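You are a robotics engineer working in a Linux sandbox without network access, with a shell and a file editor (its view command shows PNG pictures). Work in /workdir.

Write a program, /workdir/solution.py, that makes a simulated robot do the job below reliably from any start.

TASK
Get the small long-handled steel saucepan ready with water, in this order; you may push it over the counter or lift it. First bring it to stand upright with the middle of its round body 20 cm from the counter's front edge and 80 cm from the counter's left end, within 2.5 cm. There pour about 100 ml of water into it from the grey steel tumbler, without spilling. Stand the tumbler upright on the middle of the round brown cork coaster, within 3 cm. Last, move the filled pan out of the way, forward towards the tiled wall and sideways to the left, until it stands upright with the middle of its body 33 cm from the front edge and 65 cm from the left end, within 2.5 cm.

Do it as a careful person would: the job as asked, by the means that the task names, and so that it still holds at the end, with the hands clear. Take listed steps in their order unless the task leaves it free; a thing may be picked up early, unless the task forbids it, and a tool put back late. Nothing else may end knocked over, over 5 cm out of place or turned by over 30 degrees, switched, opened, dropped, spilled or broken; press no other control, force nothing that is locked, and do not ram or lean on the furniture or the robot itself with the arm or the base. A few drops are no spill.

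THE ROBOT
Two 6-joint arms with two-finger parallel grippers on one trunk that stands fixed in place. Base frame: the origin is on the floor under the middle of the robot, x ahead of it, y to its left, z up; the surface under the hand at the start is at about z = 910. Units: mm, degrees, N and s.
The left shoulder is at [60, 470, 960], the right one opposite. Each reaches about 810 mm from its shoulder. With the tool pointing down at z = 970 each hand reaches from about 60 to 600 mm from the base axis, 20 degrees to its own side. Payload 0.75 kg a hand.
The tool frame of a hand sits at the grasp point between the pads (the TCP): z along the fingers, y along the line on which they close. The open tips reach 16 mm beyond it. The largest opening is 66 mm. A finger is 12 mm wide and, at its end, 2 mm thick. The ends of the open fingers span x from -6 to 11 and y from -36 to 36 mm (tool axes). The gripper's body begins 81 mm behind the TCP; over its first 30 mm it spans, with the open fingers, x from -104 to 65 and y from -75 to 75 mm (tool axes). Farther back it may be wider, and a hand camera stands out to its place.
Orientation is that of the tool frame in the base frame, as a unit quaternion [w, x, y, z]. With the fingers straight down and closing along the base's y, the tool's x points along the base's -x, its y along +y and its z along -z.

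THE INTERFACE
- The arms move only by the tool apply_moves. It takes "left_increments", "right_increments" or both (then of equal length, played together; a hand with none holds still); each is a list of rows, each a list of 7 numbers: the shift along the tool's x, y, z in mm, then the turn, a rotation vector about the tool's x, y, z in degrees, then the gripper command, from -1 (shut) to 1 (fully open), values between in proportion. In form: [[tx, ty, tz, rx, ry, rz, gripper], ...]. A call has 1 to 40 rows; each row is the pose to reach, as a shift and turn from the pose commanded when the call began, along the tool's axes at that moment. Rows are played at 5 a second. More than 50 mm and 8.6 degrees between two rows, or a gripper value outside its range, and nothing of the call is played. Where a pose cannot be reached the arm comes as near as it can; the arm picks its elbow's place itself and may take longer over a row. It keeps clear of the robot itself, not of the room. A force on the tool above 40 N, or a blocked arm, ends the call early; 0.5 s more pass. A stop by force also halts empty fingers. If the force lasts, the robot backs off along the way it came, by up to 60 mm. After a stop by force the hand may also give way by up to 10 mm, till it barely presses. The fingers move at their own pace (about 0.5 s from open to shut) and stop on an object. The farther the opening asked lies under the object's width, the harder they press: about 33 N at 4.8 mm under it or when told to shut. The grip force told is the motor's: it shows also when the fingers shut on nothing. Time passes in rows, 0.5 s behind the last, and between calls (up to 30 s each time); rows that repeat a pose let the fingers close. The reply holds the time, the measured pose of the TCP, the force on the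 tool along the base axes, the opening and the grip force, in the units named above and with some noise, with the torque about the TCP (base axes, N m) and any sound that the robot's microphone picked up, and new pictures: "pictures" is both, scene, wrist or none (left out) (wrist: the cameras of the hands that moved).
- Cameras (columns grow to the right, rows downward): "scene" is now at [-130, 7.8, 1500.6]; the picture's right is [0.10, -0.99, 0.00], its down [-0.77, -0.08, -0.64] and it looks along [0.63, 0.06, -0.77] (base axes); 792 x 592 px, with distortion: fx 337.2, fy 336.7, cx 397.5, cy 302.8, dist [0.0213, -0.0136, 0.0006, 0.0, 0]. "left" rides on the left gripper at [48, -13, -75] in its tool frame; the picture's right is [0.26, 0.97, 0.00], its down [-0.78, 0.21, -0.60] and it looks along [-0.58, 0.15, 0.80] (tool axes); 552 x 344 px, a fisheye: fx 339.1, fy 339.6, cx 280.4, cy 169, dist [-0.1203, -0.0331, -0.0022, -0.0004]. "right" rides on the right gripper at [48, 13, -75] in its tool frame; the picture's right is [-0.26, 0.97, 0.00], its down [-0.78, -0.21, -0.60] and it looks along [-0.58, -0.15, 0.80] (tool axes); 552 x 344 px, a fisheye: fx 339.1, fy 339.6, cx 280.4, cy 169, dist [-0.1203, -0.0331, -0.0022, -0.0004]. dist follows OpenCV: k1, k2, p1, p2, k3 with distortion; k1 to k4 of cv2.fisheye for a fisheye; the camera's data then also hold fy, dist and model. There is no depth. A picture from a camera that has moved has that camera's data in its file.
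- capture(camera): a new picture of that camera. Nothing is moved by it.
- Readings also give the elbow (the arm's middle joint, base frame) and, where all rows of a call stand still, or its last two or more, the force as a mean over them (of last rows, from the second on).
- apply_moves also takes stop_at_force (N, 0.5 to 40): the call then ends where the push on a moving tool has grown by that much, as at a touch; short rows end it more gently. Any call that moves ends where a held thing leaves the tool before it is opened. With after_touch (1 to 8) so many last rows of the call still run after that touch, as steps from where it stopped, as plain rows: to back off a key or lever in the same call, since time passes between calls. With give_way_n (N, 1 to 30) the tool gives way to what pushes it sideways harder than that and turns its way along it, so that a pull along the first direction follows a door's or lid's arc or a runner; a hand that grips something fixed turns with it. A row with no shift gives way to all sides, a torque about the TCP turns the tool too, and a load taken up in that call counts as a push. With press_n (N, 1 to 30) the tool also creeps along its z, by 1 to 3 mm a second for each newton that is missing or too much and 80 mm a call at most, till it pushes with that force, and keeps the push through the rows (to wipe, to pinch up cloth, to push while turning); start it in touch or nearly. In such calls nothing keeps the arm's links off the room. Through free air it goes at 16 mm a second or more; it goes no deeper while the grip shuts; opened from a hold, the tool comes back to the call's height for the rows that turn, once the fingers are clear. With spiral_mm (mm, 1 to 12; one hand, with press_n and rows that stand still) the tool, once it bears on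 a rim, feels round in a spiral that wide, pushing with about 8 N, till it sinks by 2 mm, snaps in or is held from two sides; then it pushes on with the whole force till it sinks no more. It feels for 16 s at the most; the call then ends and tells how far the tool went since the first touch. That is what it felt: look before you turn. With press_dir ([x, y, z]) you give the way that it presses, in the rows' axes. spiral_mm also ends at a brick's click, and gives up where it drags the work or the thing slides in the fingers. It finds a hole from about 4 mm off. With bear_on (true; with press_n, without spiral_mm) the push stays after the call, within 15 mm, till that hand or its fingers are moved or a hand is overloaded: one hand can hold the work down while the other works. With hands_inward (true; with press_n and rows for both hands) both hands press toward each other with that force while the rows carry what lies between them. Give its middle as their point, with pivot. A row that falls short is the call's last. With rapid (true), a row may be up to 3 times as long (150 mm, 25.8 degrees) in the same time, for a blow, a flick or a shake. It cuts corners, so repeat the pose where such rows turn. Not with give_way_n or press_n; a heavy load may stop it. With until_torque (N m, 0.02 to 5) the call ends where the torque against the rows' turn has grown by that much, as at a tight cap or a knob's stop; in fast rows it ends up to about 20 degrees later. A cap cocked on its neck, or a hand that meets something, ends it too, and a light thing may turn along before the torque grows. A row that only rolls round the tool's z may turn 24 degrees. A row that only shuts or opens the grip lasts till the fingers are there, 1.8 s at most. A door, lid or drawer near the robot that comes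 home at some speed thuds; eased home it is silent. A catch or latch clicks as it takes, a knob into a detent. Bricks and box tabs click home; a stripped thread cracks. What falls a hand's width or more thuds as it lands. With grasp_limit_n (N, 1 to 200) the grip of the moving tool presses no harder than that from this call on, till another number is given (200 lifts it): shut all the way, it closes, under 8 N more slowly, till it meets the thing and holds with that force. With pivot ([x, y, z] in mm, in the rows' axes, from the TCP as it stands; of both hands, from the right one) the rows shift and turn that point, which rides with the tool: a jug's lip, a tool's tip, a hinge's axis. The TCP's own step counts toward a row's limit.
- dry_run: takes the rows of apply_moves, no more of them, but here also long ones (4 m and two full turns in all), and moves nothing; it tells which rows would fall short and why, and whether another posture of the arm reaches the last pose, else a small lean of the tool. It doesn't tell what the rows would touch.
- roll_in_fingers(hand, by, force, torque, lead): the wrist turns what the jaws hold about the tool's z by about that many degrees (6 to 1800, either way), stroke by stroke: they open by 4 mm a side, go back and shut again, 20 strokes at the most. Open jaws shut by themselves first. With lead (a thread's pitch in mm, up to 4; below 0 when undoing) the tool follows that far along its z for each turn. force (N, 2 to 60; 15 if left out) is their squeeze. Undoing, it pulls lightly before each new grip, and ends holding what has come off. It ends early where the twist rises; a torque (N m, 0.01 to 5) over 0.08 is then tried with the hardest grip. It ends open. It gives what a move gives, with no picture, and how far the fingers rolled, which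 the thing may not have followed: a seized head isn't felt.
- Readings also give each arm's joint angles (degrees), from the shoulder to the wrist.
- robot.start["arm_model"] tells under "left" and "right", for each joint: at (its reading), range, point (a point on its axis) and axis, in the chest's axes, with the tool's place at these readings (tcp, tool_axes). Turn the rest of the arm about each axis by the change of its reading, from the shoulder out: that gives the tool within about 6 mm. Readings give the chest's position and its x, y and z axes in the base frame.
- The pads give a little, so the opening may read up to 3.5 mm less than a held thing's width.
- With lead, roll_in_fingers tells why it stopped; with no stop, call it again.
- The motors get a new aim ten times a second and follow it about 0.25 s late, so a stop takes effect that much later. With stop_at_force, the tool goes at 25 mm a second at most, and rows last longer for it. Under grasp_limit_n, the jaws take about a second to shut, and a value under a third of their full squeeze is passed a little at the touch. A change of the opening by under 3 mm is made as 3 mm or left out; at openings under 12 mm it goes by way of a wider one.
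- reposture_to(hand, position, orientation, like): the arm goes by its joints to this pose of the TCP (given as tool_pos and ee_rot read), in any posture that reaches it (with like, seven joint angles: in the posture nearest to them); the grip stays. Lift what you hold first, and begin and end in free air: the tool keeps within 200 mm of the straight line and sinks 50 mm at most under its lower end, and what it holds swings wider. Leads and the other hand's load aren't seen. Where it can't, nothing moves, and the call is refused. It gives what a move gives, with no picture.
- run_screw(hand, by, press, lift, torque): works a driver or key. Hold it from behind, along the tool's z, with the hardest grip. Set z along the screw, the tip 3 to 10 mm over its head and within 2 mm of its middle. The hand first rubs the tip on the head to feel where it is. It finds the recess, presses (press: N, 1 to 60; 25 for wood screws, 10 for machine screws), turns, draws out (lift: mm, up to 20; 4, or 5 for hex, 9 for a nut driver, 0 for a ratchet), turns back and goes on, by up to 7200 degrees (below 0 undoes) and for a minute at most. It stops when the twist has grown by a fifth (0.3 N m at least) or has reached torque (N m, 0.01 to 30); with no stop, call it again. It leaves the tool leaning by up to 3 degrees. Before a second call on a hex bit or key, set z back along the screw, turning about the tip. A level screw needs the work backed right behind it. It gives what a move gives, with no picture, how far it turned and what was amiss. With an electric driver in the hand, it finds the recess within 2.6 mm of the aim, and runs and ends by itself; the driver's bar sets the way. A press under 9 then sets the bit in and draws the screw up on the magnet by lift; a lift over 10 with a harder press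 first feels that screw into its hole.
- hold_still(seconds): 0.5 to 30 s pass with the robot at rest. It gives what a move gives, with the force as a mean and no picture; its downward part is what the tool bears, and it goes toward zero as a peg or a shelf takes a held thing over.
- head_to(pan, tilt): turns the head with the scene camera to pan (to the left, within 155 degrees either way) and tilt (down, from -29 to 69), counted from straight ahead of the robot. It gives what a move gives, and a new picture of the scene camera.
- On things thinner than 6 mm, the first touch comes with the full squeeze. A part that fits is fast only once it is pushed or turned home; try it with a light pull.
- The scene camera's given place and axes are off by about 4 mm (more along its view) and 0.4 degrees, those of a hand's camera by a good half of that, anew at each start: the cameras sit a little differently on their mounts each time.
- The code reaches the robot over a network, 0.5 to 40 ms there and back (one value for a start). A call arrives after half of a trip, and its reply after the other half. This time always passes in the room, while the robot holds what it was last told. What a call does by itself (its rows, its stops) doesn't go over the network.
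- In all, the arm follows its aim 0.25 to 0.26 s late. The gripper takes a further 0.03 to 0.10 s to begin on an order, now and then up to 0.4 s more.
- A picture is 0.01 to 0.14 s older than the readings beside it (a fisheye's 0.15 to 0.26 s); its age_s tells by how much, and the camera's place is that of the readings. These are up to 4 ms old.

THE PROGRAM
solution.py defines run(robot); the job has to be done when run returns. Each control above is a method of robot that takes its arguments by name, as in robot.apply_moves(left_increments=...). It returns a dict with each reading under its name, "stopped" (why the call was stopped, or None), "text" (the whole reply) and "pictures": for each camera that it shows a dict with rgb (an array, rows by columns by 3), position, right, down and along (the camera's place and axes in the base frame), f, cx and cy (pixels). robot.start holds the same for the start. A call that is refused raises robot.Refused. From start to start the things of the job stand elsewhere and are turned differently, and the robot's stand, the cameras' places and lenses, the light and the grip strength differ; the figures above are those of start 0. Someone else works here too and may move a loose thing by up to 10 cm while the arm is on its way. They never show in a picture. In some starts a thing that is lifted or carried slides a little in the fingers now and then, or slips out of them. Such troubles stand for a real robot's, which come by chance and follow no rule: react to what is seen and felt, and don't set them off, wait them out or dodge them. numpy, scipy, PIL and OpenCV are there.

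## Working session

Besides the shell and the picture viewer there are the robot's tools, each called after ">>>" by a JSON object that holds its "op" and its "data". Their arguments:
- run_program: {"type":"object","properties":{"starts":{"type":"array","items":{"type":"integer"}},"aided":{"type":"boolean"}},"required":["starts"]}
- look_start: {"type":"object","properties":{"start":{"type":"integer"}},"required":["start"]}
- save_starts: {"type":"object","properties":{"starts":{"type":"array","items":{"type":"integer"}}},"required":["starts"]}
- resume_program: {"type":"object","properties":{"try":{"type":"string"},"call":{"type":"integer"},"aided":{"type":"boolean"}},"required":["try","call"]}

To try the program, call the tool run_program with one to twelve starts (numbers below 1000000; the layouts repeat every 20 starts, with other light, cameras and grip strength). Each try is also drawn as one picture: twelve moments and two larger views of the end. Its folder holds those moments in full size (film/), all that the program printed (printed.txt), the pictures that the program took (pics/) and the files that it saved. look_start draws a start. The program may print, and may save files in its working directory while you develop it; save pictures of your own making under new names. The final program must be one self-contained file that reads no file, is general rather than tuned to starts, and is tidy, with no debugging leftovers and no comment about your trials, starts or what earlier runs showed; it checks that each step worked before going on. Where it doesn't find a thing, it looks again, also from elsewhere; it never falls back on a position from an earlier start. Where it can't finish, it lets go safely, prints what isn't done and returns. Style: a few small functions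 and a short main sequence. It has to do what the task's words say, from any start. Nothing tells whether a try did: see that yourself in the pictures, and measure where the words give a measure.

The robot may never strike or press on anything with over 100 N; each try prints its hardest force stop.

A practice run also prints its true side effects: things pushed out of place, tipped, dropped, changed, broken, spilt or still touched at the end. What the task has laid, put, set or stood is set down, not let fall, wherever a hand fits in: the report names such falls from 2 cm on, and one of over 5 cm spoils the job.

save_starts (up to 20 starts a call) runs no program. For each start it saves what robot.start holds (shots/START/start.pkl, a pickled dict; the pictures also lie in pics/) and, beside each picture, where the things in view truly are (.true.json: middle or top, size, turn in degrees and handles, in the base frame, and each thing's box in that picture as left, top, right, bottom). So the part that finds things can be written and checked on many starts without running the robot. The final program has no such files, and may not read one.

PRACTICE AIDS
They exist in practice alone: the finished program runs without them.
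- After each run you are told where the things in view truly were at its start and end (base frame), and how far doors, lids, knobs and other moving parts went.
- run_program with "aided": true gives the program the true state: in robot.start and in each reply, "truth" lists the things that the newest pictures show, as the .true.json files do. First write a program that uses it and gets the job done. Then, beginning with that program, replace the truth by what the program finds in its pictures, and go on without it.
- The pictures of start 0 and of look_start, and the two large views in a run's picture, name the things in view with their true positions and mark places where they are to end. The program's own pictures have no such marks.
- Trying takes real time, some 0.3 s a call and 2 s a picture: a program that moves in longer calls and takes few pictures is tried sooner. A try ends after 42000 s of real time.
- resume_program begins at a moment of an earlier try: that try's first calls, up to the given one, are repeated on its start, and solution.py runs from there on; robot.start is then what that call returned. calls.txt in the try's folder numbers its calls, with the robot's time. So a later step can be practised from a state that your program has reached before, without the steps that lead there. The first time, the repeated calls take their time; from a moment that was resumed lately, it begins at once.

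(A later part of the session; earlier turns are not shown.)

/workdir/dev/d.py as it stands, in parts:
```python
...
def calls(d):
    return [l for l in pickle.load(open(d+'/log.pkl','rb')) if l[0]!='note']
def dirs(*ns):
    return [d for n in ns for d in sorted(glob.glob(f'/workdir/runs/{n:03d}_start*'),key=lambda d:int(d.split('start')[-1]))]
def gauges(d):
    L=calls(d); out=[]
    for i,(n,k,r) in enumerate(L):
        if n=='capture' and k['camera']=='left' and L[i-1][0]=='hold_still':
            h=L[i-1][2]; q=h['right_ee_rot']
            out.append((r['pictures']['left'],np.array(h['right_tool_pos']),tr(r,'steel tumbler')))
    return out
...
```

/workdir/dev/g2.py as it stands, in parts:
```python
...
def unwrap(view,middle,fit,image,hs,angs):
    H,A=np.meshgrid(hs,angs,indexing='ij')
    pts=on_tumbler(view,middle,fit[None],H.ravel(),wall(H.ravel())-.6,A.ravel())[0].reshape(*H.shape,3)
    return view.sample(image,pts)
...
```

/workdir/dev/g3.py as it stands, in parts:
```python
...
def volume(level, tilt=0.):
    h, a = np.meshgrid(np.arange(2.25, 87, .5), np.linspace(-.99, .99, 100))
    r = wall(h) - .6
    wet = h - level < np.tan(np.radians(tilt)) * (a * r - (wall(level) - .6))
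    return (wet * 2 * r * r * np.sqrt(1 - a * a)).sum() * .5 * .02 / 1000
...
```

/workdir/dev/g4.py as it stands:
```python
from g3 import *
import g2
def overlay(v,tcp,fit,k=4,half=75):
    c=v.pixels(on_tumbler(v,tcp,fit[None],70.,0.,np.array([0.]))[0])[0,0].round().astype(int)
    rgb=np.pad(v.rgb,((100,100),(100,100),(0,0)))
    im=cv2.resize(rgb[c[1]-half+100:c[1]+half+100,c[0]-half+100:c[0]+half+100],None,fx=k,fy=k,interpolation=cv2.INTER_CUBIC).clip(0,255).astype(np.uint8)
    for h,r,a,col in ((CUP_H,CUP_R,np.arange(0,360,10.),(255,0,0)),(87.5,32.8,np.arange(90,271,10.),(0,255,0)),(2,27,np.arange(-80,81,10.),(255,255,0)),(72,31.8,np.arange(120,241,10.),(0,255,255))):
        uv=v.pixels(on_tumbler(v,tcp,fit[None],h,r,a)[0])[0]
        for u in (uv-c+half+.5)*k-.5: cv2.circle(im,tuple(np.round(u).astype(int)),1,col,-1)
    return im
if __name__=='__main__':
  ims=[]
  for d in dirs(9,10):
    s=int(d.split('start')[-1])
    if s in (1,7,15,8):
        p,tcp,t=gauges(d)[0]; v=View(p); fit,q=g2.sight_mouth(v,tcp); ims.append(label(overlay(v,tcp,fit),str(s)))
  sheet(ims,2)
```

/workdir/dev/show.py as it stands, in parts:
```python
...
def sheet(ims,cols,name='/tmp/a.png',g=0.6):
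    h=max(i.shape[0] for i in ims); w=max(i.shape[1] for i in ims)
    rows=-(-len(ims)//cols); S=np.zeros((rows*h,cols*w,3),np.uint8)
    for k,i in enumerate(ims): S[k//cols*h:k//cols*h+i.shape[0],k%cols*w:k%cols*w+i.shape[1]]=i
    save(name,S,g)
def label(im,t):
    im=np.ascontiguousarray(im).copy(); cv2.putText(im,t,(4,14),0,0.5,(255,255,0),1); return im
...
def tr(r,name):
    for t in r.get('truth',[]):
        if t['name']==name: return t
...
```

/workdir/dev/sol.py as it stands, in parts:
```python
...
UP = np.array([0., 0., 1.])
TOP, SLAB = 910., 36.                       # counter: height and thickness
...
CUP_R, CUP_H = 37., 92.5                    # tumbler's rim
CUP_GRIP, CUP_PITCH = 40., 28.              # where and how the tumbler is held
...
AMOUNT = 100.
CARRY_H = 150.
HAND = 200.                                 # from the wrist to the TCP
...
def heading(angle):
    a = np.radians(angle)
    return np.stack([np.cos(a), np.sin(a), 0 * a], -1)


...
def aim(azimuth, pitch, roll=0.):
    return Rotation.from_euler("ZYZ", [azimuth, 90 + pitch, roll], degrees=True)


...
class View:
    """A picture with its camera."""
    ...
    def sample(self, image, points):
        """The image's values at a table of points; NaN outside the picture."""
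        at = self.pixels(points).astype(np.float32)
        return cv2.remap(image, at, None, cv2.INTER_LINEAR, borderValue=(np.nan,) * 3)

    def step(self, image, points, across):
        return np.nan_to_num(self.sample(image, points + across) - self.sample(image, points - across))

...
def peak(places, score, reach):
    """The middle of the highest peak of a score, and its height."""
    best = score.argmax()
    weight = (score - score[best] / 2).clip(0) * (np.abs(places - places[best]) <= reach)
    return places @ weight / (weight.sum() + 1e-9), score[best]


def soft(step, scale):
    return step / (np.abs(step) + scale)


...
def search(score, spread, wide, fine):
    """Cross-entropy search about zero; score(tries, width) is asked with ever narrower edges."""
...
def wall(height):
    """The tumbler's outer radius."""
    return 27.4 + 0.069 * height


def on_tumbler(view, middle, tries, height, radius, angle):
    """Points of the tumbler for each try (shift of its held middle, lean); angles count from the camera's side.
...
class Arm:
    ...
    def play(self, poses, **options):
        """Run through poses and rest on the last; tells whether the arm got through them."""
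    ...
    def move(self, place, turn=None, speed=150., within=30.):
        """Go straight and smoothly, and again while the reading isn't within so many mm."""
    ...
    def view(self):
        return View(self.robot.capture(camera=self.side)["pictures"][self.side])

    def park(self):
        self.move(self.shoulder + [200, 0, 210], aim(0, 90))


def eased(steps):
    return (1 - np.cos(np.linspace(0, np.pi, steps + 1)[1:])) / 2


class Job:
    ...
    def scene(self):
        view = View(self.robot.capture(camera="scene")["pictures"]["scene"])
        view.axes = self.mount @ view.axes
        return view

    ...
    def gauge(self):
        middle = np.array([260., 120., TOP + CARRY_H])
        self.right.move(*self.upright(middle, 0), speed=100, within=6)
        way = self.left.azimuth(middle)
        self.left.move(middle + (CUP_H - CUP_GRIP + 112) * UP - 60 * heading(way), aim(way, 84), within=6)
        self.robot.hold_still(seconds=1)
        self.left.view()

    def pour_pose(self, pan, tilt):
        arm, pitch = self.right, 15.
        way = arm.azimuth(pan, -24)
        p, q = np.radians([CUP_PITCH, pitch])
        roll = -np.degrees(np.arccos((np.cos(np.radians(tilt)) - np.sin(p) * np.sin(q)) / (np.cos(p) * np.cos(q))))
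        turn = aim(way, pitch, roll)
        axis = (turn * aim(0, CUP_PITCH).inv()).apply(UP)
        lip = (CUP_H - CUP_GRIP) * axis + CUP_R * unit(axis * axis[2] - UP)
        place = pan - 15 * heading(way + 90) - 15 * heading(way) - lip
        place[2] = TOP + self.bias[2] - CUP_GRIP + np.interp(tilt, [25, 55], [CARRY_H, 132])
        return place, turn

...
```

View /tmp/a.png

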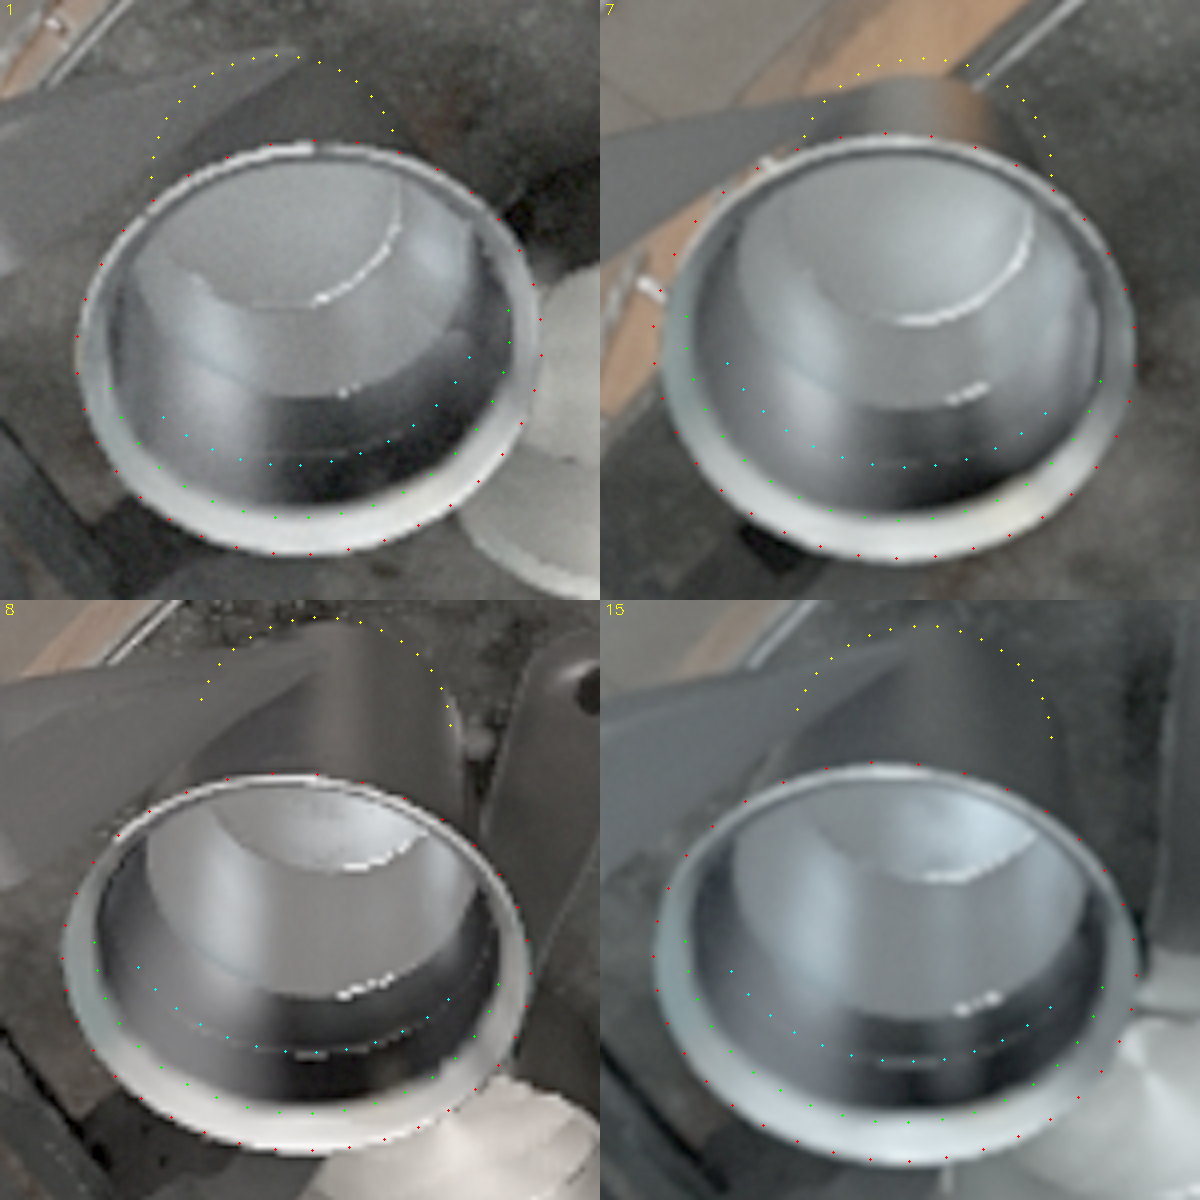

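```bash
cd /workdir/dev; cat > g5.py <<'E'
from g3 import *
def sight_mouth(view, middle, R=CUP_R, rc=32.8,hc=87.5,sc=25):
    ring, far = np.arange(0., 360, 7.5), np.linspace(100, 260, 24)
    def score(tries, width):
        points, out, axis = on_tumbler(view, middle, tries, CUP_H, R, ring)
        steps = [view.step(view.rgb, points, -out * width)]
        points, out, axis = on_tumbler(view, middle, tries, hc, rc, far)
        steps.append(view.step(view.rgb, points, (axis + out) * width * .7))
        return soft(np.hstack(steps).mean(2), sc).mean(1)
    return search(score, (14, 14, 10, .05, .05), 6, .7)
def level(view,middle,fit,lo=8,hi=80):
    hs,ang=np.arange(lo,hi,.25),np.arange(130,231,2.)
    best=[]
    for slant in np.arange(-6,6.1,.5):
        H=(hs[:,None]+slant*np.sin(np.radians(ang))).ravel()
        pts,out,axis=on_tumbler(view,middle,fit[None],H,wall(H)-.6,np.tile(ang,len(hs)))
        pts=pts.reshape(len(hs),-1,3); down=-axis[0]
        st=view.step(view.light,pts,1.5*down)-(view.step(view.light,pts+4*down,1.5*down)+view.step(view.light,pts-4*down,1.5*down))/2
        st=np.minimum(st,view.step(view.light,pts,3.5*down))
        sc=soft(st,.2).mean(1); best.append((sc.max(),slant,sc))
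    c,slant,sc=max(best,key=lambda b:b[0]); h=peak(hs,sc,3)[0]
    allsc=np.max([b[2] for b in best],0); o=np.where(np.abs(hs-h)>5,allsc,-1)
    return h,c,slant,hs[o.argmax()],o.max()
def data(*runs):
    out=[]
    for d in dirs(*runs):
        L=calls(d); tl=[tr(r,'steel tumbler')['tilt'] for i,(n,k,r) in enumerate(L) if n=='capture' and k['camera']=='scene' and L[i-1][0]=='hold_still']
        for j,(p,tcp,t) in enumerate(gauges(d)):
            s=int(d.split('start')[-1])
            out.append((s,j,View(p),tcp,t,tl[j-1] if j else None))
    return out
if __name__=='__main__':
  D=data(9,10); ims=[]
  for s,j,v,tcp,t,tl in D:
        fit,q=sight_mouth(v,tcp); h,c,sl,h2,c2=level(v,tcp,fit)
        print(s,j,'lean',t['tilt'],fit[:3],np.degrees(fit[3:]),'q %.2f h %.1f c %.2f sl %.1f (2nd %.0f %.2f) V %.0f'%(q,h,c,sl,h2,c2,volume(h)), '' if tl is None else 'tilt %d V-kept %.0f'%(tl,volume(h)-volume(87,tl)))
E
python g5.py
```

```text
0 0 lean 1 [14.5 11.   2.3] [-2.9 -2.9] q 0.62 h 55.7 c 0.43 sl 3.0 (2nd 74 0.34) V 139 
0 1 lean 2 [15.5 11.2  0.9] [-3.7 -3.8] q 0.62 h 73.6 c 0.47 sl 2.0 (2nd 30 0.34) V 195 tilt 64 V-kept 133
0 2 lean 1 [15.1 10.7  0.7] [-3.4 -3. ] q 0.61 h 73.7 c 0.45 sl 2.0 (2nd 20 0.28) V 195 tilt 72 V-kept 163
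1 0 lean 9 [  7.4 -11.5  12.7] [ 0.  10.6] q 0.68 h 51.4 c 0.36 sl -5.0 (2nd 72 0.36) V 128 
1 1 lean 9 [  8.7 -11.5  11.7] [0.2 9.2] q 0.68 h 72.2 c 0.42 sl -2.0 (2nd 22 0.29) V 190 tilt 67 V-kept 140
1 2 lean 8 [  8.4 -12.3  11.6] [ 0.8 10. ] q 0.65 h 71.7 c 0.35 sl -4.0 (2nd 10 0.25) V 188 tilt 75 V-kept 166
5 0 lean 3 [15.3 10.7 -0.8] [-0.1  1.5] q 0.74 h 57.0 c 0.46 sl 0.5 (2nd 73 0.42) V 144 
5 1 lean 4 [15.9 10.8 -0.9] [-1.7  1.3] q 0.70 h 72.8 c 0.35 sl 1.0 (2nd 26 0.26) V 193 tilt 65 V-kept 135
5 2 lean 2 [14.7 11.  -1.1] [0.2 0.4] q 0.71 h 73.6 c 0.45 sl 0.0 (2nd 16 0.30) V 195 tilt 73 V-kept 166
7 0 lean 4 [-7.8 11.7  5.2] [-3.3  1.3] q 0.62 h 79.4 c 0.34 sl 1.0 (2nd 52 0.30) V 214 
7 1 lean 2 [-6.4  8.5  2.6] [-1.   3.5] q 0.63 h 79.4 c 0.28 sl 2.5 (2nd 26 0.23) V 214 tilt 66 V-kept 160
7 2 lean 1 [-5.2  9.5  1.7] [-3.1  1.6] q 0.64 h 13.5 c 0.19 sl 4.5 (2nd 71 0.18) V 27 tilt 73 V-kept -1
8 0 lean 2 [ 4.6 -5.5  3.7] [ 0.6 -1.4] q 0.69 h 57.2 c 0.48 sl 1.5 (2nd 74 0.40) V 144 
8 1 lean 2 [ 3.6 -5.1  4.5] [ 0.1 -1.8] q 0.67 h 74.4 c 0.41 sl 0.5 (2nd 34 0.39) V 198 tilt 63 V-kept 132
8 2 lean 2 [ 5.9 -5.5  3.2] [-1.4 -2.2] q 0.68 h 74.4 c 0.38 sl 2.5 (2nd 23 0.33) V 198 tilt 70 V-kept 159
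11 0 lean 4 [-7.1 21.   4.5] [ 0.9 -4.7] q 0.73 h 62.0 c 0.49 sl 3.5 (2nd 75 0.38) V 159 
11 1 lean 15 [  2.5   0.5 -22. ] [ 5.7 -3.3] q 0.35 h 71.6 c 0.45 sl -2.5 (2nd 31 0.30) V 188 tilt 61 V-kept 114
11 2 lean 22 [  3.    6.9 -16.5] [ -1.  -17.8] q 0.30 h 27.5 c 0.49 sl 2.5 (2nd 75 0.44) V 62 tilt 66 V-kept 8
13 0 lean 2 [-3.1  8.7 12.4] [-5.3 -1.8] q 0.59 h 53.9 c 0.34 sl 4.5 (2nd 12 0.29) V 135 
13 1 lean 5 [-2.9  7.5 11.5] [-3.7 -4.9] q 0.62 h 34.7 c 0.30 sl 5.0 (2nd 76 0.29) V 80 tilt 63 V-kept 14
13 2 lean 6 [-2.   7.5 11. ] [-4.7 -5.7] q 0.58 h 76.0 c 0.32 sl 5.0 (2nd 22 0.25) V 203 tilt 70 V-kept 164
15 0 lean 2 [-0.9  4.5 13.4] [ 0.3 -1.7] q 0.59 h 60.1 c 0.46 sl -1.0 (2nd 75 0.42) V 153 
15 1 lean 6 [ 0.   5.8 15.5] [-1.1 -7. ] q 0.55 h 76.2 c 0.46 sl 3.5 (2nd 36 0.40) V 203 tilt 63 V-kept 137
15 2 lean 6 [-1.5  3.1 15.4] [-2.9 -6.6] q 0.53 h 76.2 c 0.39 sl 4.0 (2nd 23 0.38) V 203 tilt 71 V-kept 168
18 0 lean 4 [13.2 -7.  -5.9] [2.6 3.5] q 0.60 h 58.8 c 0.48 sl 0.0 (2nd 73 0.46) V 150 
18 1 lean 4 [13.8 -8.2 -5.8] [3.3 3.9] q 0.61 h 72.9 c 0.46 sl -1.0 (2nd 34 0.33) V 193 tilt 63 V-kept 127
18 2 lean 4 [13.6 -7.3 -5.6] [3.1 3.3] q 0.61 h 73.2 c 0.41 sl 0.5 (2nd 22 0.31) V 193 tilt 71 V-kept 158
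```

```bash
cd /workdir/dev; cat > g6.py <<'E'
from g5 import *
D=data(9,10); ims=[]
for s,j,v,tcp,t,tl in D:
    if s==11 and j: continue
    if j==1: continue
    fit,q=sight_mouth(v,tcp); hs=np.arange(90,-5,-.5)
    U=unwrap(v,tcp,fit,v.rgb,hs,np.arange(120,240,1.))
    L=np.log(U.mean(2)+12); B=np.log((U[...,2]+25)/(U[...,0]+25)); B=cv2.GaussianBlur(B,(0,0),2)
    a=((B-np.nanmedian(B))*1500+128).clip(0,255)
    im=np.zeros((len(hs),270,3),np.uint8); im[:,:120]=np.nan_to_num(a)[...,None]
    for col,prof,k in (((255,255,255),np.nanmean(L[:,30:90],1),110),((255,80,80),np.nanmin(cv2.blur(L,(9,1))[:,30:90],1),110),((80,160,255),np.nanmean(B[:,30:90],1),1000)):
        x=195+(prof-np.nanmedian(prof))*k
        cv2.polylines(im,[np.int32(np.c_[np.nan_to_num(x).clip(120,269),np.arange(len(hs))])],False,col)
    ims.append(label(im,f'{s}.{j}'))
sheet(ims,4,g=1)
E
python g6.py
```

```text
(no output)
```

View /tmp/a.png

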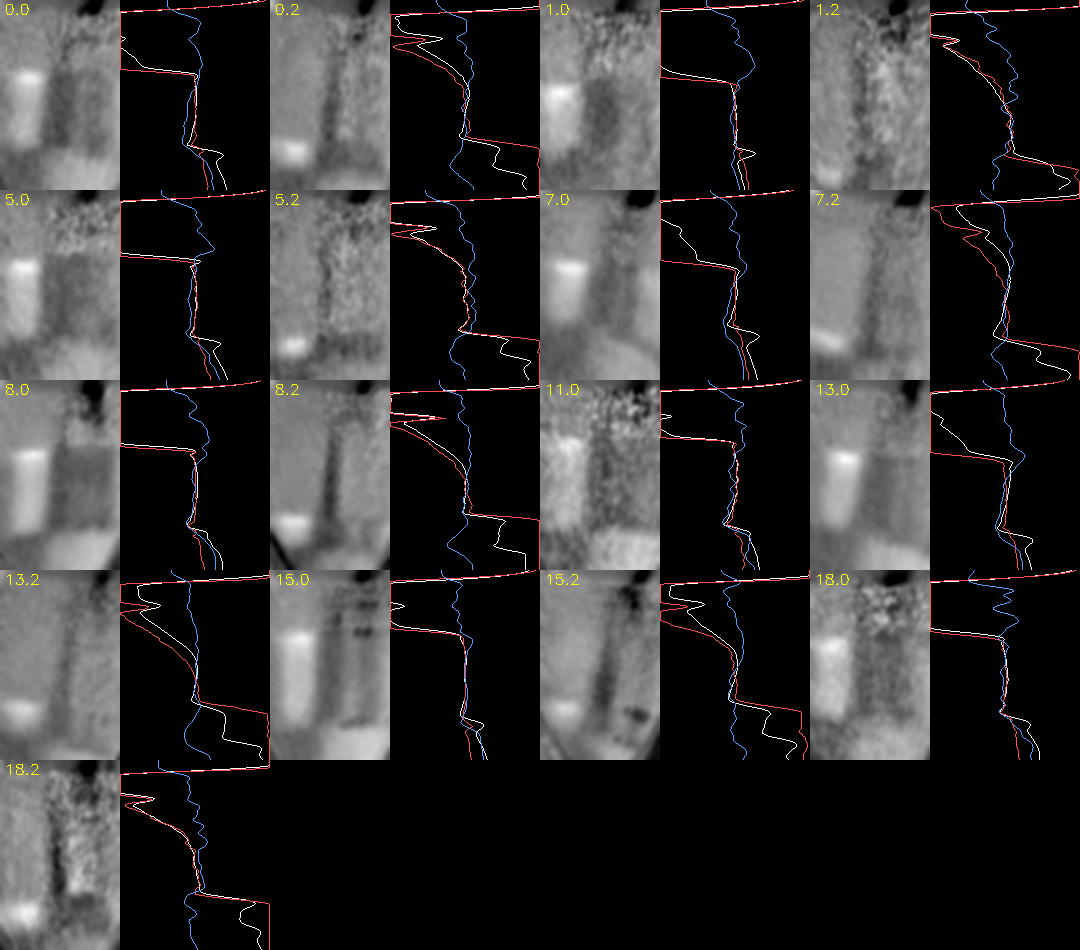

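```bash
cd /workdir/dev; cat > g7.py <<'E'
from g5 import *
import sys
def level(view,middle,fit,a=(160,206),pc=25,w=2.):
    hs,ang=np.arange(2,83,.25),np.arange(*a,1.5)
    H=np.repeat(hs,len(ang))
    pts=on_tumbler(view,middle,fit[None],H,wall(H)-.6,np.tile(ang,len(hs)))[0].reshape(len(hs),-1,3)
    P=np.percentile(view.sample(view.rgb,pts).mean(2),pc,axis=1); n=int(w*4)
    sc=(P[:-2*n]-P[2*n:])/np.median(P[:40]); hs=hs[n:-n]
    h,c=peak(hs,sc,3); o=np.where(np.abs(hs-h)>5,sc,-1)
    return h,c,hs[o.argmax()],o.max()
if __name__=='__main__':
  D=data(*map(int,sys.argv[1:]))
  for s,j,v,tcp,t,tl in D:
        fit,q=sight_mouth(v,tcp); h,c,h2,c2=level(v,tcp,fit)
        print(s,j,'lean',t['tilt'],'q %.2f h %.1f c %.2f (2nd %.0f %.2f) V %.0f'%(q,h,c,h2,c2,volume(h)), '' if tl is None else 'tilt %d V-kept %.0f'%(tl,volume(h)-volume(87,tl)))
E
python g7.py 9 10
```

```text
0 0 lean 1 q 0.62 h 54.5 c 0.45 (2nd 14 0.18) V 137 
0 1 lean 2 q 0.62 h 31.2 c 0.40 (2nd 73 0.26) V 71 tilt 64 V-kept 9
0 2 lean 1 q 0.61 h 18.6 c 0.43 (2nd 73 0.26) V 39 tilt 72 V-kept 7
1 0 lean 9 q 0.68 h 50.3 c 0.50 (2nd 72 0.15) V 125 
1 1 lean 9 q 0.68 h 21.7 c 0.35 (2nd 72 0.21) V 47 tilt 67 V-kept -3
1 2 lean 8 q 0.65 h 8.4 c 0.43 (2nd 72 0.19) V 15 tilt 75 V-kept -7
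5 0 lean 3 q 0.74 h 56.2 c 0.45 (2nd 16 0.16) V 141 
5 1 lean 4 q 0.70 h 27.7 c 0.42 (2nd 8 0.19) V 62 tilt 65 V-kept 4
5 2 lean 2 q 0.71 h 17.0 c 0.51 (2nd 73 0.31) V 36 tilt 73 V-kept 7
7 0 lean 4 q 0.62 h 52.7 c 0.39 (2nd 20 0.16) V 131 
7 1 lean 2 q 0.63 h 25.8 c 0.37 (2nd 6 0.17) V 58 tilt 66 V-kept 4
7 2 lean 1 q 0.64 h 12.9 c 0.38 (2nd 4 0.20) V 26 tilt 73 V-kept -3
8 0 lean 2 q 0.69 h 56.1 c 0.57 (2nd 74 0.20) V 141 
8 1 lean 2 q 0.67 h 34.7 c 0.45 (2nd 74 0.29) V 80 tilt 63 V-kept 14
8 2 lean 2 q 0.68 h 21.7 c 0.54 (2nd 74 0.35) V 47 tilt 70 V-kept 8
11 0 lean 4 q 0.73 h 60.7 c 0.53 (2nd 15 0.22) V 154 
11 1 lean 15 q 0.35 h 29.1 c 0.34 (2nd 71 0.23) V 66 tilt 61 V-kept -9
11 2 lean 22 q 0.30 h 26.6 c 1.27 (2nd 9 0.66) V 59 tilt 66 V-kept 6
13 0 lean 2 q 0.59 h 52.2 c 0.39 (2nd 13 0.20) V 129 
13 1 lean 5 q 0.62 h 33.5 c 0.40 (2nd 6 0.20) V 78 tilt 63 V-kept 12
13 2 lean 6 q 0.58 h 21.5 c 0.39 (2nd 4 0.30) V 47 tilt 70 V-kept 8
15 0 lean 2 q 0.59 h 59.8 c 0.50 (2nd 74 0.24) V 153 
15 1 lean 6 q 0.55 h 35.0 c 0.34 (2nd 8 0.23) V 82 tilt 63 V-kept 16
15 2 lean 6 q 0.53 h 21.9 c 0.38 (2nd 75 0.32) V 48 tilt 71 V-kept 13
18 0 lean 4 q 0.60 h 58.0 c 0.38 (2nd 73 0.20) V 147 
18 1 lean 4 q 0.61 h 32.9 c 0.43 (2nd 73 0.22) V 76 tilt 63 V-kept 10
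18 2 lean 4 q 0.61 h 20.3 c 0.45 (2nd 73 0.15) V 44 tilt 71 V-kept 9
```

```bash
cd /workdir; grep -n "hold_" runs/010_start7/out.txt | cut -c1-150; grep -n "tilt" runs/010_start7/out.txt; sed -n 40,50p runs/010_start7/calls.txt | cut -c1-200; grep "P=" runs/010_start7/out.txt | sed -n 14,18p
cat > dev/x1.py <<'E'

def run(robot):
    job = Job(robot); job.right.grip = -1; job.bias = np.array([0,0,40.])
    r = robot.capture(camera="scene")
    t = [t for t in r['truth'] if t['name']=='milk pan'][0]
    pan = np.array(t['centre']) - 74.5*heading(t['yaw']) - 3*heading(t['yaw']-90); pan[2]=TOP
    arm = job.right
    job.left.park()
    arm.move(*job.pour_pose(pan, 25), speed=100, within=5)
    job.left.move(pan + 150*heading(88) + 220*UP, aim(-88, 55))
    job.left.move(pan + 150*heading(88) + 105*UP, aim(-88, 55), within=6)
    job.left.view()
    for tilt in (40, 46, 49, 52, 55, 58, 61, 64, 64, 64, 70, 70, 70):
        n = 4 if tilt == 40 else 1
        a = np.degrees(np.arccos((arm.turn * aim(0, CUP_PITCH).inv()).apply(UP)[2]))
        arm.play([job.pour_pose(pan, a + (tilt - a) * (i+1)/n) for i in range(n)])
        job.left.view()
    arm.play([job.pour_pose(pan, 70 + (25 - 70) * s) for s in eased(15)])
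    job.left.view()
E
cat dev/sol.py dev/x1.py dev/wrap.py > solution.py
```

```text
61: 45 hold_ t=69 r n=0 p=[261.7, 119.7, 1056.9] q=[72, 20, 84, -4, 15, 3] F=11 op=58.3
67: 50 hold_ t=84 r n=0 p=[540.3, 101.0, 1033.7] q=[54, 48, 49, -62, 19, -3] F=5 op=58.1
75: 57 hold_ t=97 r n=0 p=[257.0, 119.6, 1057.2] q=[71, 19, 85, 1, 15, -1] F=9 op=58.1
83: 64 hold_ t=114 r n=0 p=[530.6, 107.0, 1036.8] q=[55, 47, 50, -62, 19, -11] F=6 op=58.1
91: 71 hold_ t=127 r n=0 p=[258.2, 118.9, 1061.8] q=[71, 19, 85, 3, 14, -3] F=14 op=58.1
68:   ## tilt 64 63.93306755990104
84:   ## tilt 72 71.32832492357167
40 58.4 s apply_moves
41 58.4 s capture
42 58.5 s capture
43 64.3 s apply_moves
44 67.8 s apply_moves
45 69.3 s hold_still
46 69.3 s capture
47 72.9 s apply_moves
48 72.9 s capture
49 81.5 s apply_moves
50 84.0 s hold_still
 41 captu scene P=[478, 151, 959] y142 t0 T=[422, -322, 1075] y11 t1
 42 captu scene P=[478, 151, 959] y142 t0 T=[422, -322, 1075] y11 t1
 46 captu left P=[478, 151, 959] y142 t0 T=[262, 128, 1058] y50 t4
 48 captu scene P=[478, 151, 959] y142 t0 T=[535, 125, 1059] y26 t26
 51 captu scene P=[472, 137, 959] y153 t0 T=[536, 116, 1035] y54 t66
```

```bash
cd /workdir; sed -i 's/^CARRY_H = 150\./CARRY_H = 175./; s/np.interp(tilt, \[25, 55\], \[CARRY_H, 132\])/145/' dev/sol.py; cat dev/sol.py dev/x1.py dev/wrap.py > solution.py
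```

```text
(no output)
```

>>> {"op": "resume_program", "data": {"try": "010_start7", "call": 45, "aided": true}}

```text
start 7: the program ran to its end; ended at 101 s after 35 calls; force stops 0; side effects: steel tumbler is still touched; picture: runs/011_start7/film.png
truly, at the start (base frame, mm): milk pan middle [432.0, 365.0, 959.0], turned 90.0 degrees; granite counter top [670.0, 0.0, 910.0], turned -90.0 degrees; steel tumbler middle [505.0, -160.0, 957.0], turned 30.0 degrees; coaster middle [634.0, -130.0, 913.0], turned -167.0 degrees; kitchen scale tare button middle [578.0, 459.0, 929.0], slid to -0.0 (shut 0.0, open 2.0)
truly, at the end (base frame, mm): milk pan middle [421.0, 199.0, 959.0], turned 142.0 degrees; granite counter top [670.0, 0.0, 910.0], turned -90.0 degrees; steel tumbler middle [530.0, 122.0, 1059.0], turned 27.0 degrees; coaster middle [634.0, -130.0, 913.0], turned -167.0 degrees; kitchen scale tare button middle [578.0, 459.0, 929.0], slid to -0.0 (shut 0.0, open 2.0); grinder dial middle [752.0, 231.0, 982.0], turned to 0.0 degrees (shut 0.0, open 144.0); kettle switch middle [793.0, 52.0, 948.0], turned to 0.0 degrees (shut 0.0, open 14.0); kitchen scale middle [660.0, 520.0, 919.0], turned -86.0 degrees; grinder jar middle [819.0, 289.0, 1109.0], turned 115.0 degrees; mixer grinder middle [829.0, 268.0, 988.0], turned -65.0 degrees; grinder jar lid middle [829.0, 268.0, 1172.0], turned 115.0 degrees; kettle middle [881.0, 58.0, 1014.0], turned -98.0 degrees; kettle lid middle [885.0, 85.0, 1105.0], turned to -0.0 degrees (shut 0.0, open 82.0); kettle base middle [886.0, 89.0, 921.0], turned -98.0 degrees; top drawer middle [522.0, 640.0, 779.0], slid to 0.0 (shut 0.0, open 475.0)
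truly, parts that move: kitchen scale tare button slides from 0 (shut) to 2 (open) mm: -0 at the start, -0 to -0 on the way, -0 at the end; kettle switch turns from 0 (shut) to 14 (open) degrees: 0 at the start, 0 to 0 on the way, 0 at the end; grinder dial turns from 0 (shut) to 144 (open) degrees: 0 at the start, 0 to 0 on the way, 0 at the end; top drawer slides from 0 (shut) to 475 (open) mm: 0 at the start, 0 to 0 on the way, 0 at the end; second drawer slides from 0 (shut) to 475 (open) mm: 0 at the start, 0 to 0 on the way, 0 at the end; narrow unit drawer slides from 0 (shut) to 475 (open) mm: 0 at the start, 0 to 0 on the way, 0 at the end; kettle lid turns from 0 (shut) to 82 (open) degrees: -0 at the start, -0 to -0 on the way, -0 at the end
```

```bash
cd /workdir/dev; cut -c1-130 ../runs/011_start7/out.txt | tail -32; cat > v1.py <<'E'
from d import *
import sys
L=calls(dirs(int(sys.argv[1]))[0]); ims=[]
for n,k,r in L:
    if n=='capture' and k['camera']=='left':
        t=tr(r,'steel tumbler'); ims.append(label(np.array(r['pictures']['left']['rgb'])[0:300,110:470],str(t and t['tilt'])))
sheet(ims,4)
E
python v1.py 11
```

```text
  4 apply t=78 r n=4 p=[529.1, 113.7, 1052.7] q=[56, 48, 44, -52, 22, 32] F=3 op=58.3
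  5 apply t=83 l n=22 p=[482.9, 304.7, 1130.8] q=[7, 13, 66, 34, 93, -76] F=20 op=65.9
  6 apply t=84 l n=5 p=[485.0, 300.2, 1016.2] q=[8, 14, 87, 36, 76, -89] F=5 op=65.9
  7 captu left P=[478, 151, 959] y142 t0 T=[531, 124, 1059] y27 t27
  8 apply t=86 r n=5 p=[531.9, 106.1, 1027.5] q=[55, 48, 48, -56, 20, 18] F=31 op=58.3
  9 captu left P=[478, 151, 959] y142 t0 T=[531, 119, 1033] y38 t42
 10 apply t=87 r n=2 p=[530.4, 99.9, 1055.1] q=[55, 45, 50, -57, 20, 13] F=31 op=58.3
 11 captu left P=[478, 151, 959] y142 t0 T=[528, 114, 1059] y42 t48
 12 apply t=88 r n=2 p=[532.1, 99.0, 1054.8] q=[55, 45, 50, -57, 19, 8] F=23 op=58.3
 13 captu left P=[478, 151, 959] y142 t0 T=[530, 113, 1058] y45 t51
 14 apply t=89 r n=2 p=[532.5, 98.5, 1058.0] q=[55, 45, 50, -56, 20, 4] F=8 op=58.3
 15 captu left P=[478, 151, 959] y142 t0 T=[530, 113, 1061] y47 t54
 16 apply t=90 r n=2 p=[532.1, 98.9, 1059.9] q=[55, 45, 49, -55, 20, 0] F=9 op=58.3
 17 captu left P=[478, 151, 959] y142 t0 T=[529, 113, 1062] y49 t57
 18 apply t=91 r n=2 p=[533.1, 98.8, 1060.9] q=[55, 45, 50, -58, 19, -1] F=21 op=58.3
 19 captu left P=[478, 151, 959] y142 t0 T=[529, 113, 1063] y50 t60
 20 apply t=92 r n=2 p=[530.5, 99.6, 1057.4] q=[55, 45, 50, -56, 20, -6] F=5 op=58.3
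 21 captu left P=[478, 151, 959] y142 t0 T=[527, 114, 1059] y53 t63
 22 apply t=93 r n=2 p=[530.8, 99.8, 1058.4] q=[55, 45, 50, -57, 20, -8] F=9 op=58.3
 23 captu left P=[478, 151, 959] y142 t0 T=[526, 115, 1059] y54 t66
 24 apply t=94 r n=2 p=[531.1, 98.9, 1055.8] q=[55, 45, 50, -58, 20, -7] F=4 op=58.1
 25 captu left P=[478, 151, 959] y142 t0 T=[527, 114, 1057] y54 t67
 26 apply t=95 r n=2 p=[529.9, 99.8, 1055.5] q=[55, 44, 50, -56, 20, -9] F=13 op=58.1
 27 captu left P=[478, 151, 959] y142 t0 T=[526, 115, 1056] y55 t66
 28 apply t=96 r n=2 p=[531.0, 100.3, 1065.7] q=[55, 44, 49, -57, 20, -15] F=18 op=58.1
 29 captu left P=[478, 151, 959] y142 t0 T=[526, 115, 1065] y58 t72
 30 apply t=97 r n=2 p=[529.4, 102.1, 1059.8] q=[55, 45, 49, -56, 20, -16] F=12 op=58.1
 31 captu left P=[478, 151, 959] y142 t0 T=[525, 117, 1059] y58 t72
 32 apply t=98 r n=2 p=[529.8, 101.4, 1056.1] q=[55, 45, 50, -58, 20, -14] F=7 op=58.1
 33 captu left P=[478, 151, 959] y142 t0 T=[525, 116, 1055] y58 t72
 34 apply t=101 r n=16 p=[529.3, 111.8, 1052.4] q=[56, 48, 44, -51, 22, 30] F=18 op=58.1
 35 captu left P=[478, 151, 959] y142 t0 T=[530, 122, 1059] y27 t27
```

View /tmp/a.png

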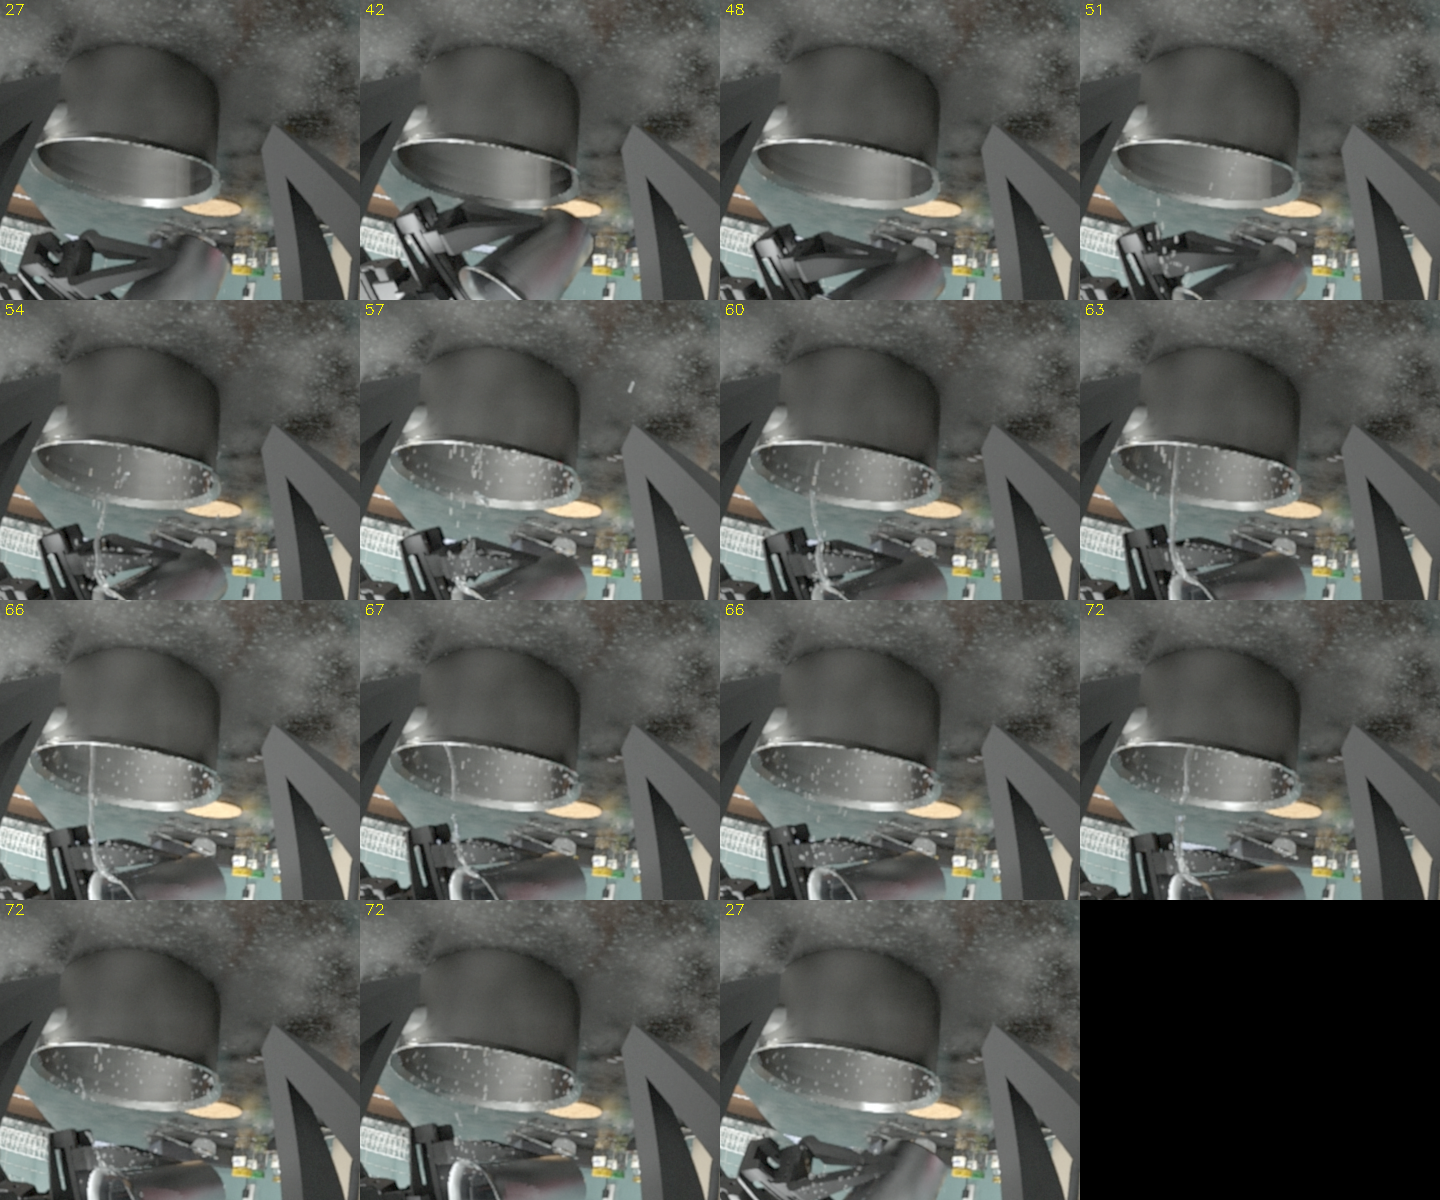

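```bash
cd /workdir/dev; cat > s1.py <<'E'
from d import *
import sys
from scipy.spatial.transform import Rotation as R
def track(d,side):
    L=calls(d); r0=L[0][2]; p=np.array(r0[side+'_tool_pos']); T=R.from_quat(np.roll(r0[side+'_ee_rot'],-1)); out=[]
    for i,(n,k,r) in enumerate(L):
        rows=k.get(side+'_increments')
        if rows:
            w=np.array(rows[-1]); dp=T.apply(w[:3]); p=p+dp; T=T*R.from_rotvec(w[3:6],degrees=True)
            q=np.array(r[side+'_tool_pos']); Tq=R.from_quat(np.roll(r[side+'_ee_rot'],-1))
            out.append((i,q,p.copy(),dp,(Tq*T.inv()).as_rotvec(degrees=True),r))
    return out
if __name__=='__main__':
  for d in dirs(int(sys.argv[1])):
    if int(d.split('start')[-1]) in map(int,sys.argv[3:]):
      print(d)
      for i,q,p,dp,a,r in track(d,sys.argv[2]):
        print(i,'D %.0f z %.0f'%(np.hypot(q[0]-60,abs(q[1]+(470 if sys.argv[2]=='right' else -470))),q[2]),'step',dp.round(),'read-cmd',(q-p).round(),a,'F',np.round(r[sys.argv[2]+'_wrist_force']))
E
python s1.py 10 right 7 | tail -32
cat > x2.py <<'E'

def run(robot):
    job = Job(robot); job.right.grip = -1; job.bias = np.array([0,0,40.])
    arm = job.right; job.left.park()
    pan = np.array([420,-150,910.])
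    arm.move(*job.pour_pose(pan, 25), speed=100, within=5)
    arm.play([job.pour_pose(pan, 25 + (64 - 25) * s) for s in eased(39)])
    robot.hold_still(seconds=2); job.scene()
    arm.play([job.pour_pose(pan, 64 + (25 - 64) * s) for s in eased(15)])
    job.gauge()
E
cd ..; cat dev/sol.py dev/x2.py dev/wrap.py > solution.py
```

```text
14 D 530 z 945 step [26. 29. -1.] read-cmd [-1. -2. -2.] [-0.4  0.1  0.2] F [-12.  -8.   2.]
15 D 531 z 945 step [0. 0. 0.] read-cmd [-0. -2. -2.] [-0.4 -0.2  0.1] F [-7. -2.  3.]
17 D 534 z 1032 step [  0.  -1. 110.] read-cmd [  2.  -1. -25.] [-1.7  2.3 -0.3] F [  1.   2. -11.]
18 D 531 z 1056 step [-4. -1. 23.] read-cmd [  2.   0. -24.] [-1.7  2.4  0.2] F [ 3.  2. -9.]
19 D 383 z 1069 step [ -87. -157.   -4.] read-cmd [ 2.  1. -7.] [-0.6  0.9  0. ] F [14.  4. -0.]
43 D 623 z 1056 step [-157.  460.   -7.] read-cmd [  1.  -1. -12.] [-1.5 -0.4 -0.2] F [ -5. -14.  -3.]
47 D 753 z 1052 step [274.  -5.  -4.] read-cmd [ -0.   0. -13.] [-1.5  0.4  0. ] F [-14. -25.  -2.]
49 D 746 z 1034 step [  4. -15. -15.] read-cmd [  1.   1. -15.] [-1.3  0.4 -0.2] F [ 2.  6. -0.]
52 D 750 z 1061 step [-5. 12. 22.] read-cmd [  0.  -0. -10.] [-1.4  0.3  0.1] F [-12. -24.  -1.]
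53 D 753 z 1055 step [ 2.  2. -6.] read-cmd [  2.  -1. -10.] [-1.3  0.3 -0.2] F [-4. -6.  2.]
54 D 626 z 1038 step [-277.    6.    4.] read-cmd [  2.   3. -31.] [-3.2 -0.1 -0.1] F [ 7. 20. -2.]
55 D 622 z 1055 step [-0. -4. 22.] read-cmd [ -1.   4. -35.] [-3.7  0.5  0.1] F [ 0.  4. -8.]
59 D 752 z 1080 step [279.  -6.   0.] read-cmd [ -1.   3. -11.] [-1.3  0.4  0.3] F [-14. -24.  -3.]
60 D 753 z 1061 step [ -0.   2. -25.] read-cmd [ 3. -1. -6.] [-0.8  0.1 -0.4] F [1. 3. 4.]
61 D 753 z 1055 step [-4.  3. -6.] read-cmd [ 3. -1. -6.] [-0.9  0.  -0.2] F [-1. -2.  3.]
63 D 745 z 1037 step [  1. -12. -18.] read-cmd [-4.  4. -6.] [-0.1  0.4  0.4] F [-4. -5.  2.]
66 D 751 z 1050 step [ 5.  6. 18.] read-cmd [  0.  -1. -11.] [-1.3  0.1 -0. ] F [-12. -24.  -1.]
67 D 753 z 1055 step [-4.  5.  5.] read-cmd [  1.  -1. -12.] [-1.7  0.2 -0.1] F [-13. -25.  -1.]
68 D 628 z 1041 step [-277.    6.    4.] read-cmd [  2.   5. -31.] [-3.4 -0.1 -0.2] F [ 7. 21.  0.]
69 D 622 z 1061 step [-1. -6. 19.] read-cmd [  0.   5. -29.] [-2.9  0.2  0.4] F [ 4. 21. -1.]
75 D 550 z 1067 step [ 292. -328.  -18.] read-cmd [-2. -2. -5.] [-0.6  0.3  0.3] F [-15.  -4.  -3.]
76 D 558 z 1060 step [ 4.  7. -7.] read-cmd [-1. -2. -5.] [-0.4  0.4  0.1] F [-10.  -5.  -2.]
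78 D 665 z 981 step [ 80.  77. -78.] read-cmd [-1. -3. -6.] [-0.8  0.5  0.2] F [-16.  -7.   2.]
80 D 668 z 958 step [ -1.   1. -32.] read-cmd [ 2. -1.  2.] [-0.6 -0.2  0.3] F [-2. -2.  6.]
81 D 668 z 957 step [-3. -2. -9.] read-cmd [ 5.  0. 10.] [ 0.4 -1.  -0.4] F [10.  5.  4.]
82 D 665 z 956 step [-3. -2. -8.] read-cmd [ 6.  1. 17.] [ 0.9 -1.5 -0.8] F [9. 5. 6.]
83 D 665 z 955 step [-1. -1. -7.] read-cmd [ 7.  1. 23.] [ 1.3 -2.  -1.2] F [9. 5. 8.]
84 D 663 z 950 step [-1. -0. -6.] read-cmd [ 6.  0. 24.] [ 1.  -2.1 -0.8] F [-6. -2. 13.]
85 D 662 z 937 step [0. 0. 0.] read-cmd [ 4.  0. 11.] [-0.2 -1.7  0. ] F [-5. -3.  7.]
86 D 587 z 934 step [-54. -52.  26.] read-cmd [  2.  -0. -18.] [-1.1  1.3 -0.2] F [16.  9. -6.]
87 D 547 z 1034 step [-31. -29.  99.] read-cmd [  2.   2. -17.] [-1.1  1.3 -0.1] F [10.  4. -5.]
88 D 198 z 1170 step [-284. -261.  125.] read-cmd [ 2.  2. -6.] [ 0.   0.7 -0.1] F [ 1.  3. -9.]
```

>>> {"op": "resume_program", "data": {"try": "010_start7", "call": 45, "aided": true}}

```text
start 7: the program ran to its end; ended at 103 s after 11 calls; force stops 0; side effects: spilled 72 ml or g; steel tumbler is still touched; something was spilt; picture: runs/012_start7/film.png
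truly, at the start (base frame, mm): milk pan middle [432.0, 365.0, 959.0], turned 90.0 degrees; granite counter top [670.0, 0.0, 910.0], turned -90.0 degrees; steel tumbler middle [505.0, -160.0, 957.0], turned 30.0 degrees; coaster middle [634.0, -130.0, 913.0], turned -167.0 degrees; kitchen scale tare button middle [578.0, 459.0, 929.0], slid to -0.0 (shut 0.0, open 2.0)
truly, at the end (base frame, mm): milk pan middle [421.0, 199.0, 959.0], turned 142.0 degrees; granite counter top [670.0, 0.0, 910.0], turned -90.0 degrees; steel tumbler middle [265.0, 130.0, 1087.0], turned 49.0 degrees; coaster middle [634.0, -130.0, 913.0], turned -167.0 degrees
truly, parts that move: kitchen scale tare button slides from 0 (shut) to 2 (open) mm: -0 at the start, -0 to -0 on the way, -0 at the end; kettle switch turns from 0 (shut) to 14 (open) degrees: 0 at the start, 0 to 0 on the way, 0 at the end
```

```bash
cd /workdir/dev; python - <<'E'
from g7 import *
for p,tcp,t in gauges(dirs(12)[0]):
    v=View(p); fit,q=sight_mouth(v,tcp); h=level(v,tcp,fit); print(q,h,volume(h[0]),t['tilt'])
E
ls ../runs/011_start7/film ../runs/011_start7; python - <<'E'
import cv2,glob
for f in sorted(glob.glob('/workdir/runs/011_start7/film/*'))[-3:]: print(f,cv2.imread(f).shape if f.endswith('png') or f.endswith('jpg') else '')
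E
```

```text
0.58795345 (np.float64(27.63096524911444), np.float32(0.21056533), np.float64(12.0), np.float32(0.12965119)) 62.03163603861908 3
../runs/011_start7:
calls.txt
film
film.png
log.pkl
out.txt
pics
printed.txt
solution.py

../runs/011_start7/film:
00_0s.png
01_15s.png
02_21s.png
03_32s.png
04_45s.png
05_51s.png
06_64s.png
07_69s.png
08_76s.png
09_88s.png
10_93s.png
11_101s.png
/workdir/runs/011_start7/film/09_88s.png (400, 640, 3)
/workdir/runs/011_start7/film/10_93s.png (400, 640, 3)
/workdir/runs/011_start7/film/11_101s.png (400, 640, 3)
```

```bash
cd /workdir/dev; python - <<'E'
from g7 import *
from g4 import overlay
ims=[]
for p,tcp,t in gauges(dirs(12)[0]):
    v=View(p); fit,q=sight_mouth(v,tcp); ims.append(overlay(v,tcp,fit,3)); ims.append(np.array(p['rgb']))
im=cv2.imread('/workdir/runs/011_start7/film.png')[...,::-1]; print(im.shape)
h,w=im.shape[:2]; cv2.imwrite('/tmp/b.png',im[int(h*.55):,:,::-1])
sheet(ims,2)
E
```

```text
(1000, 1280, 3)
```

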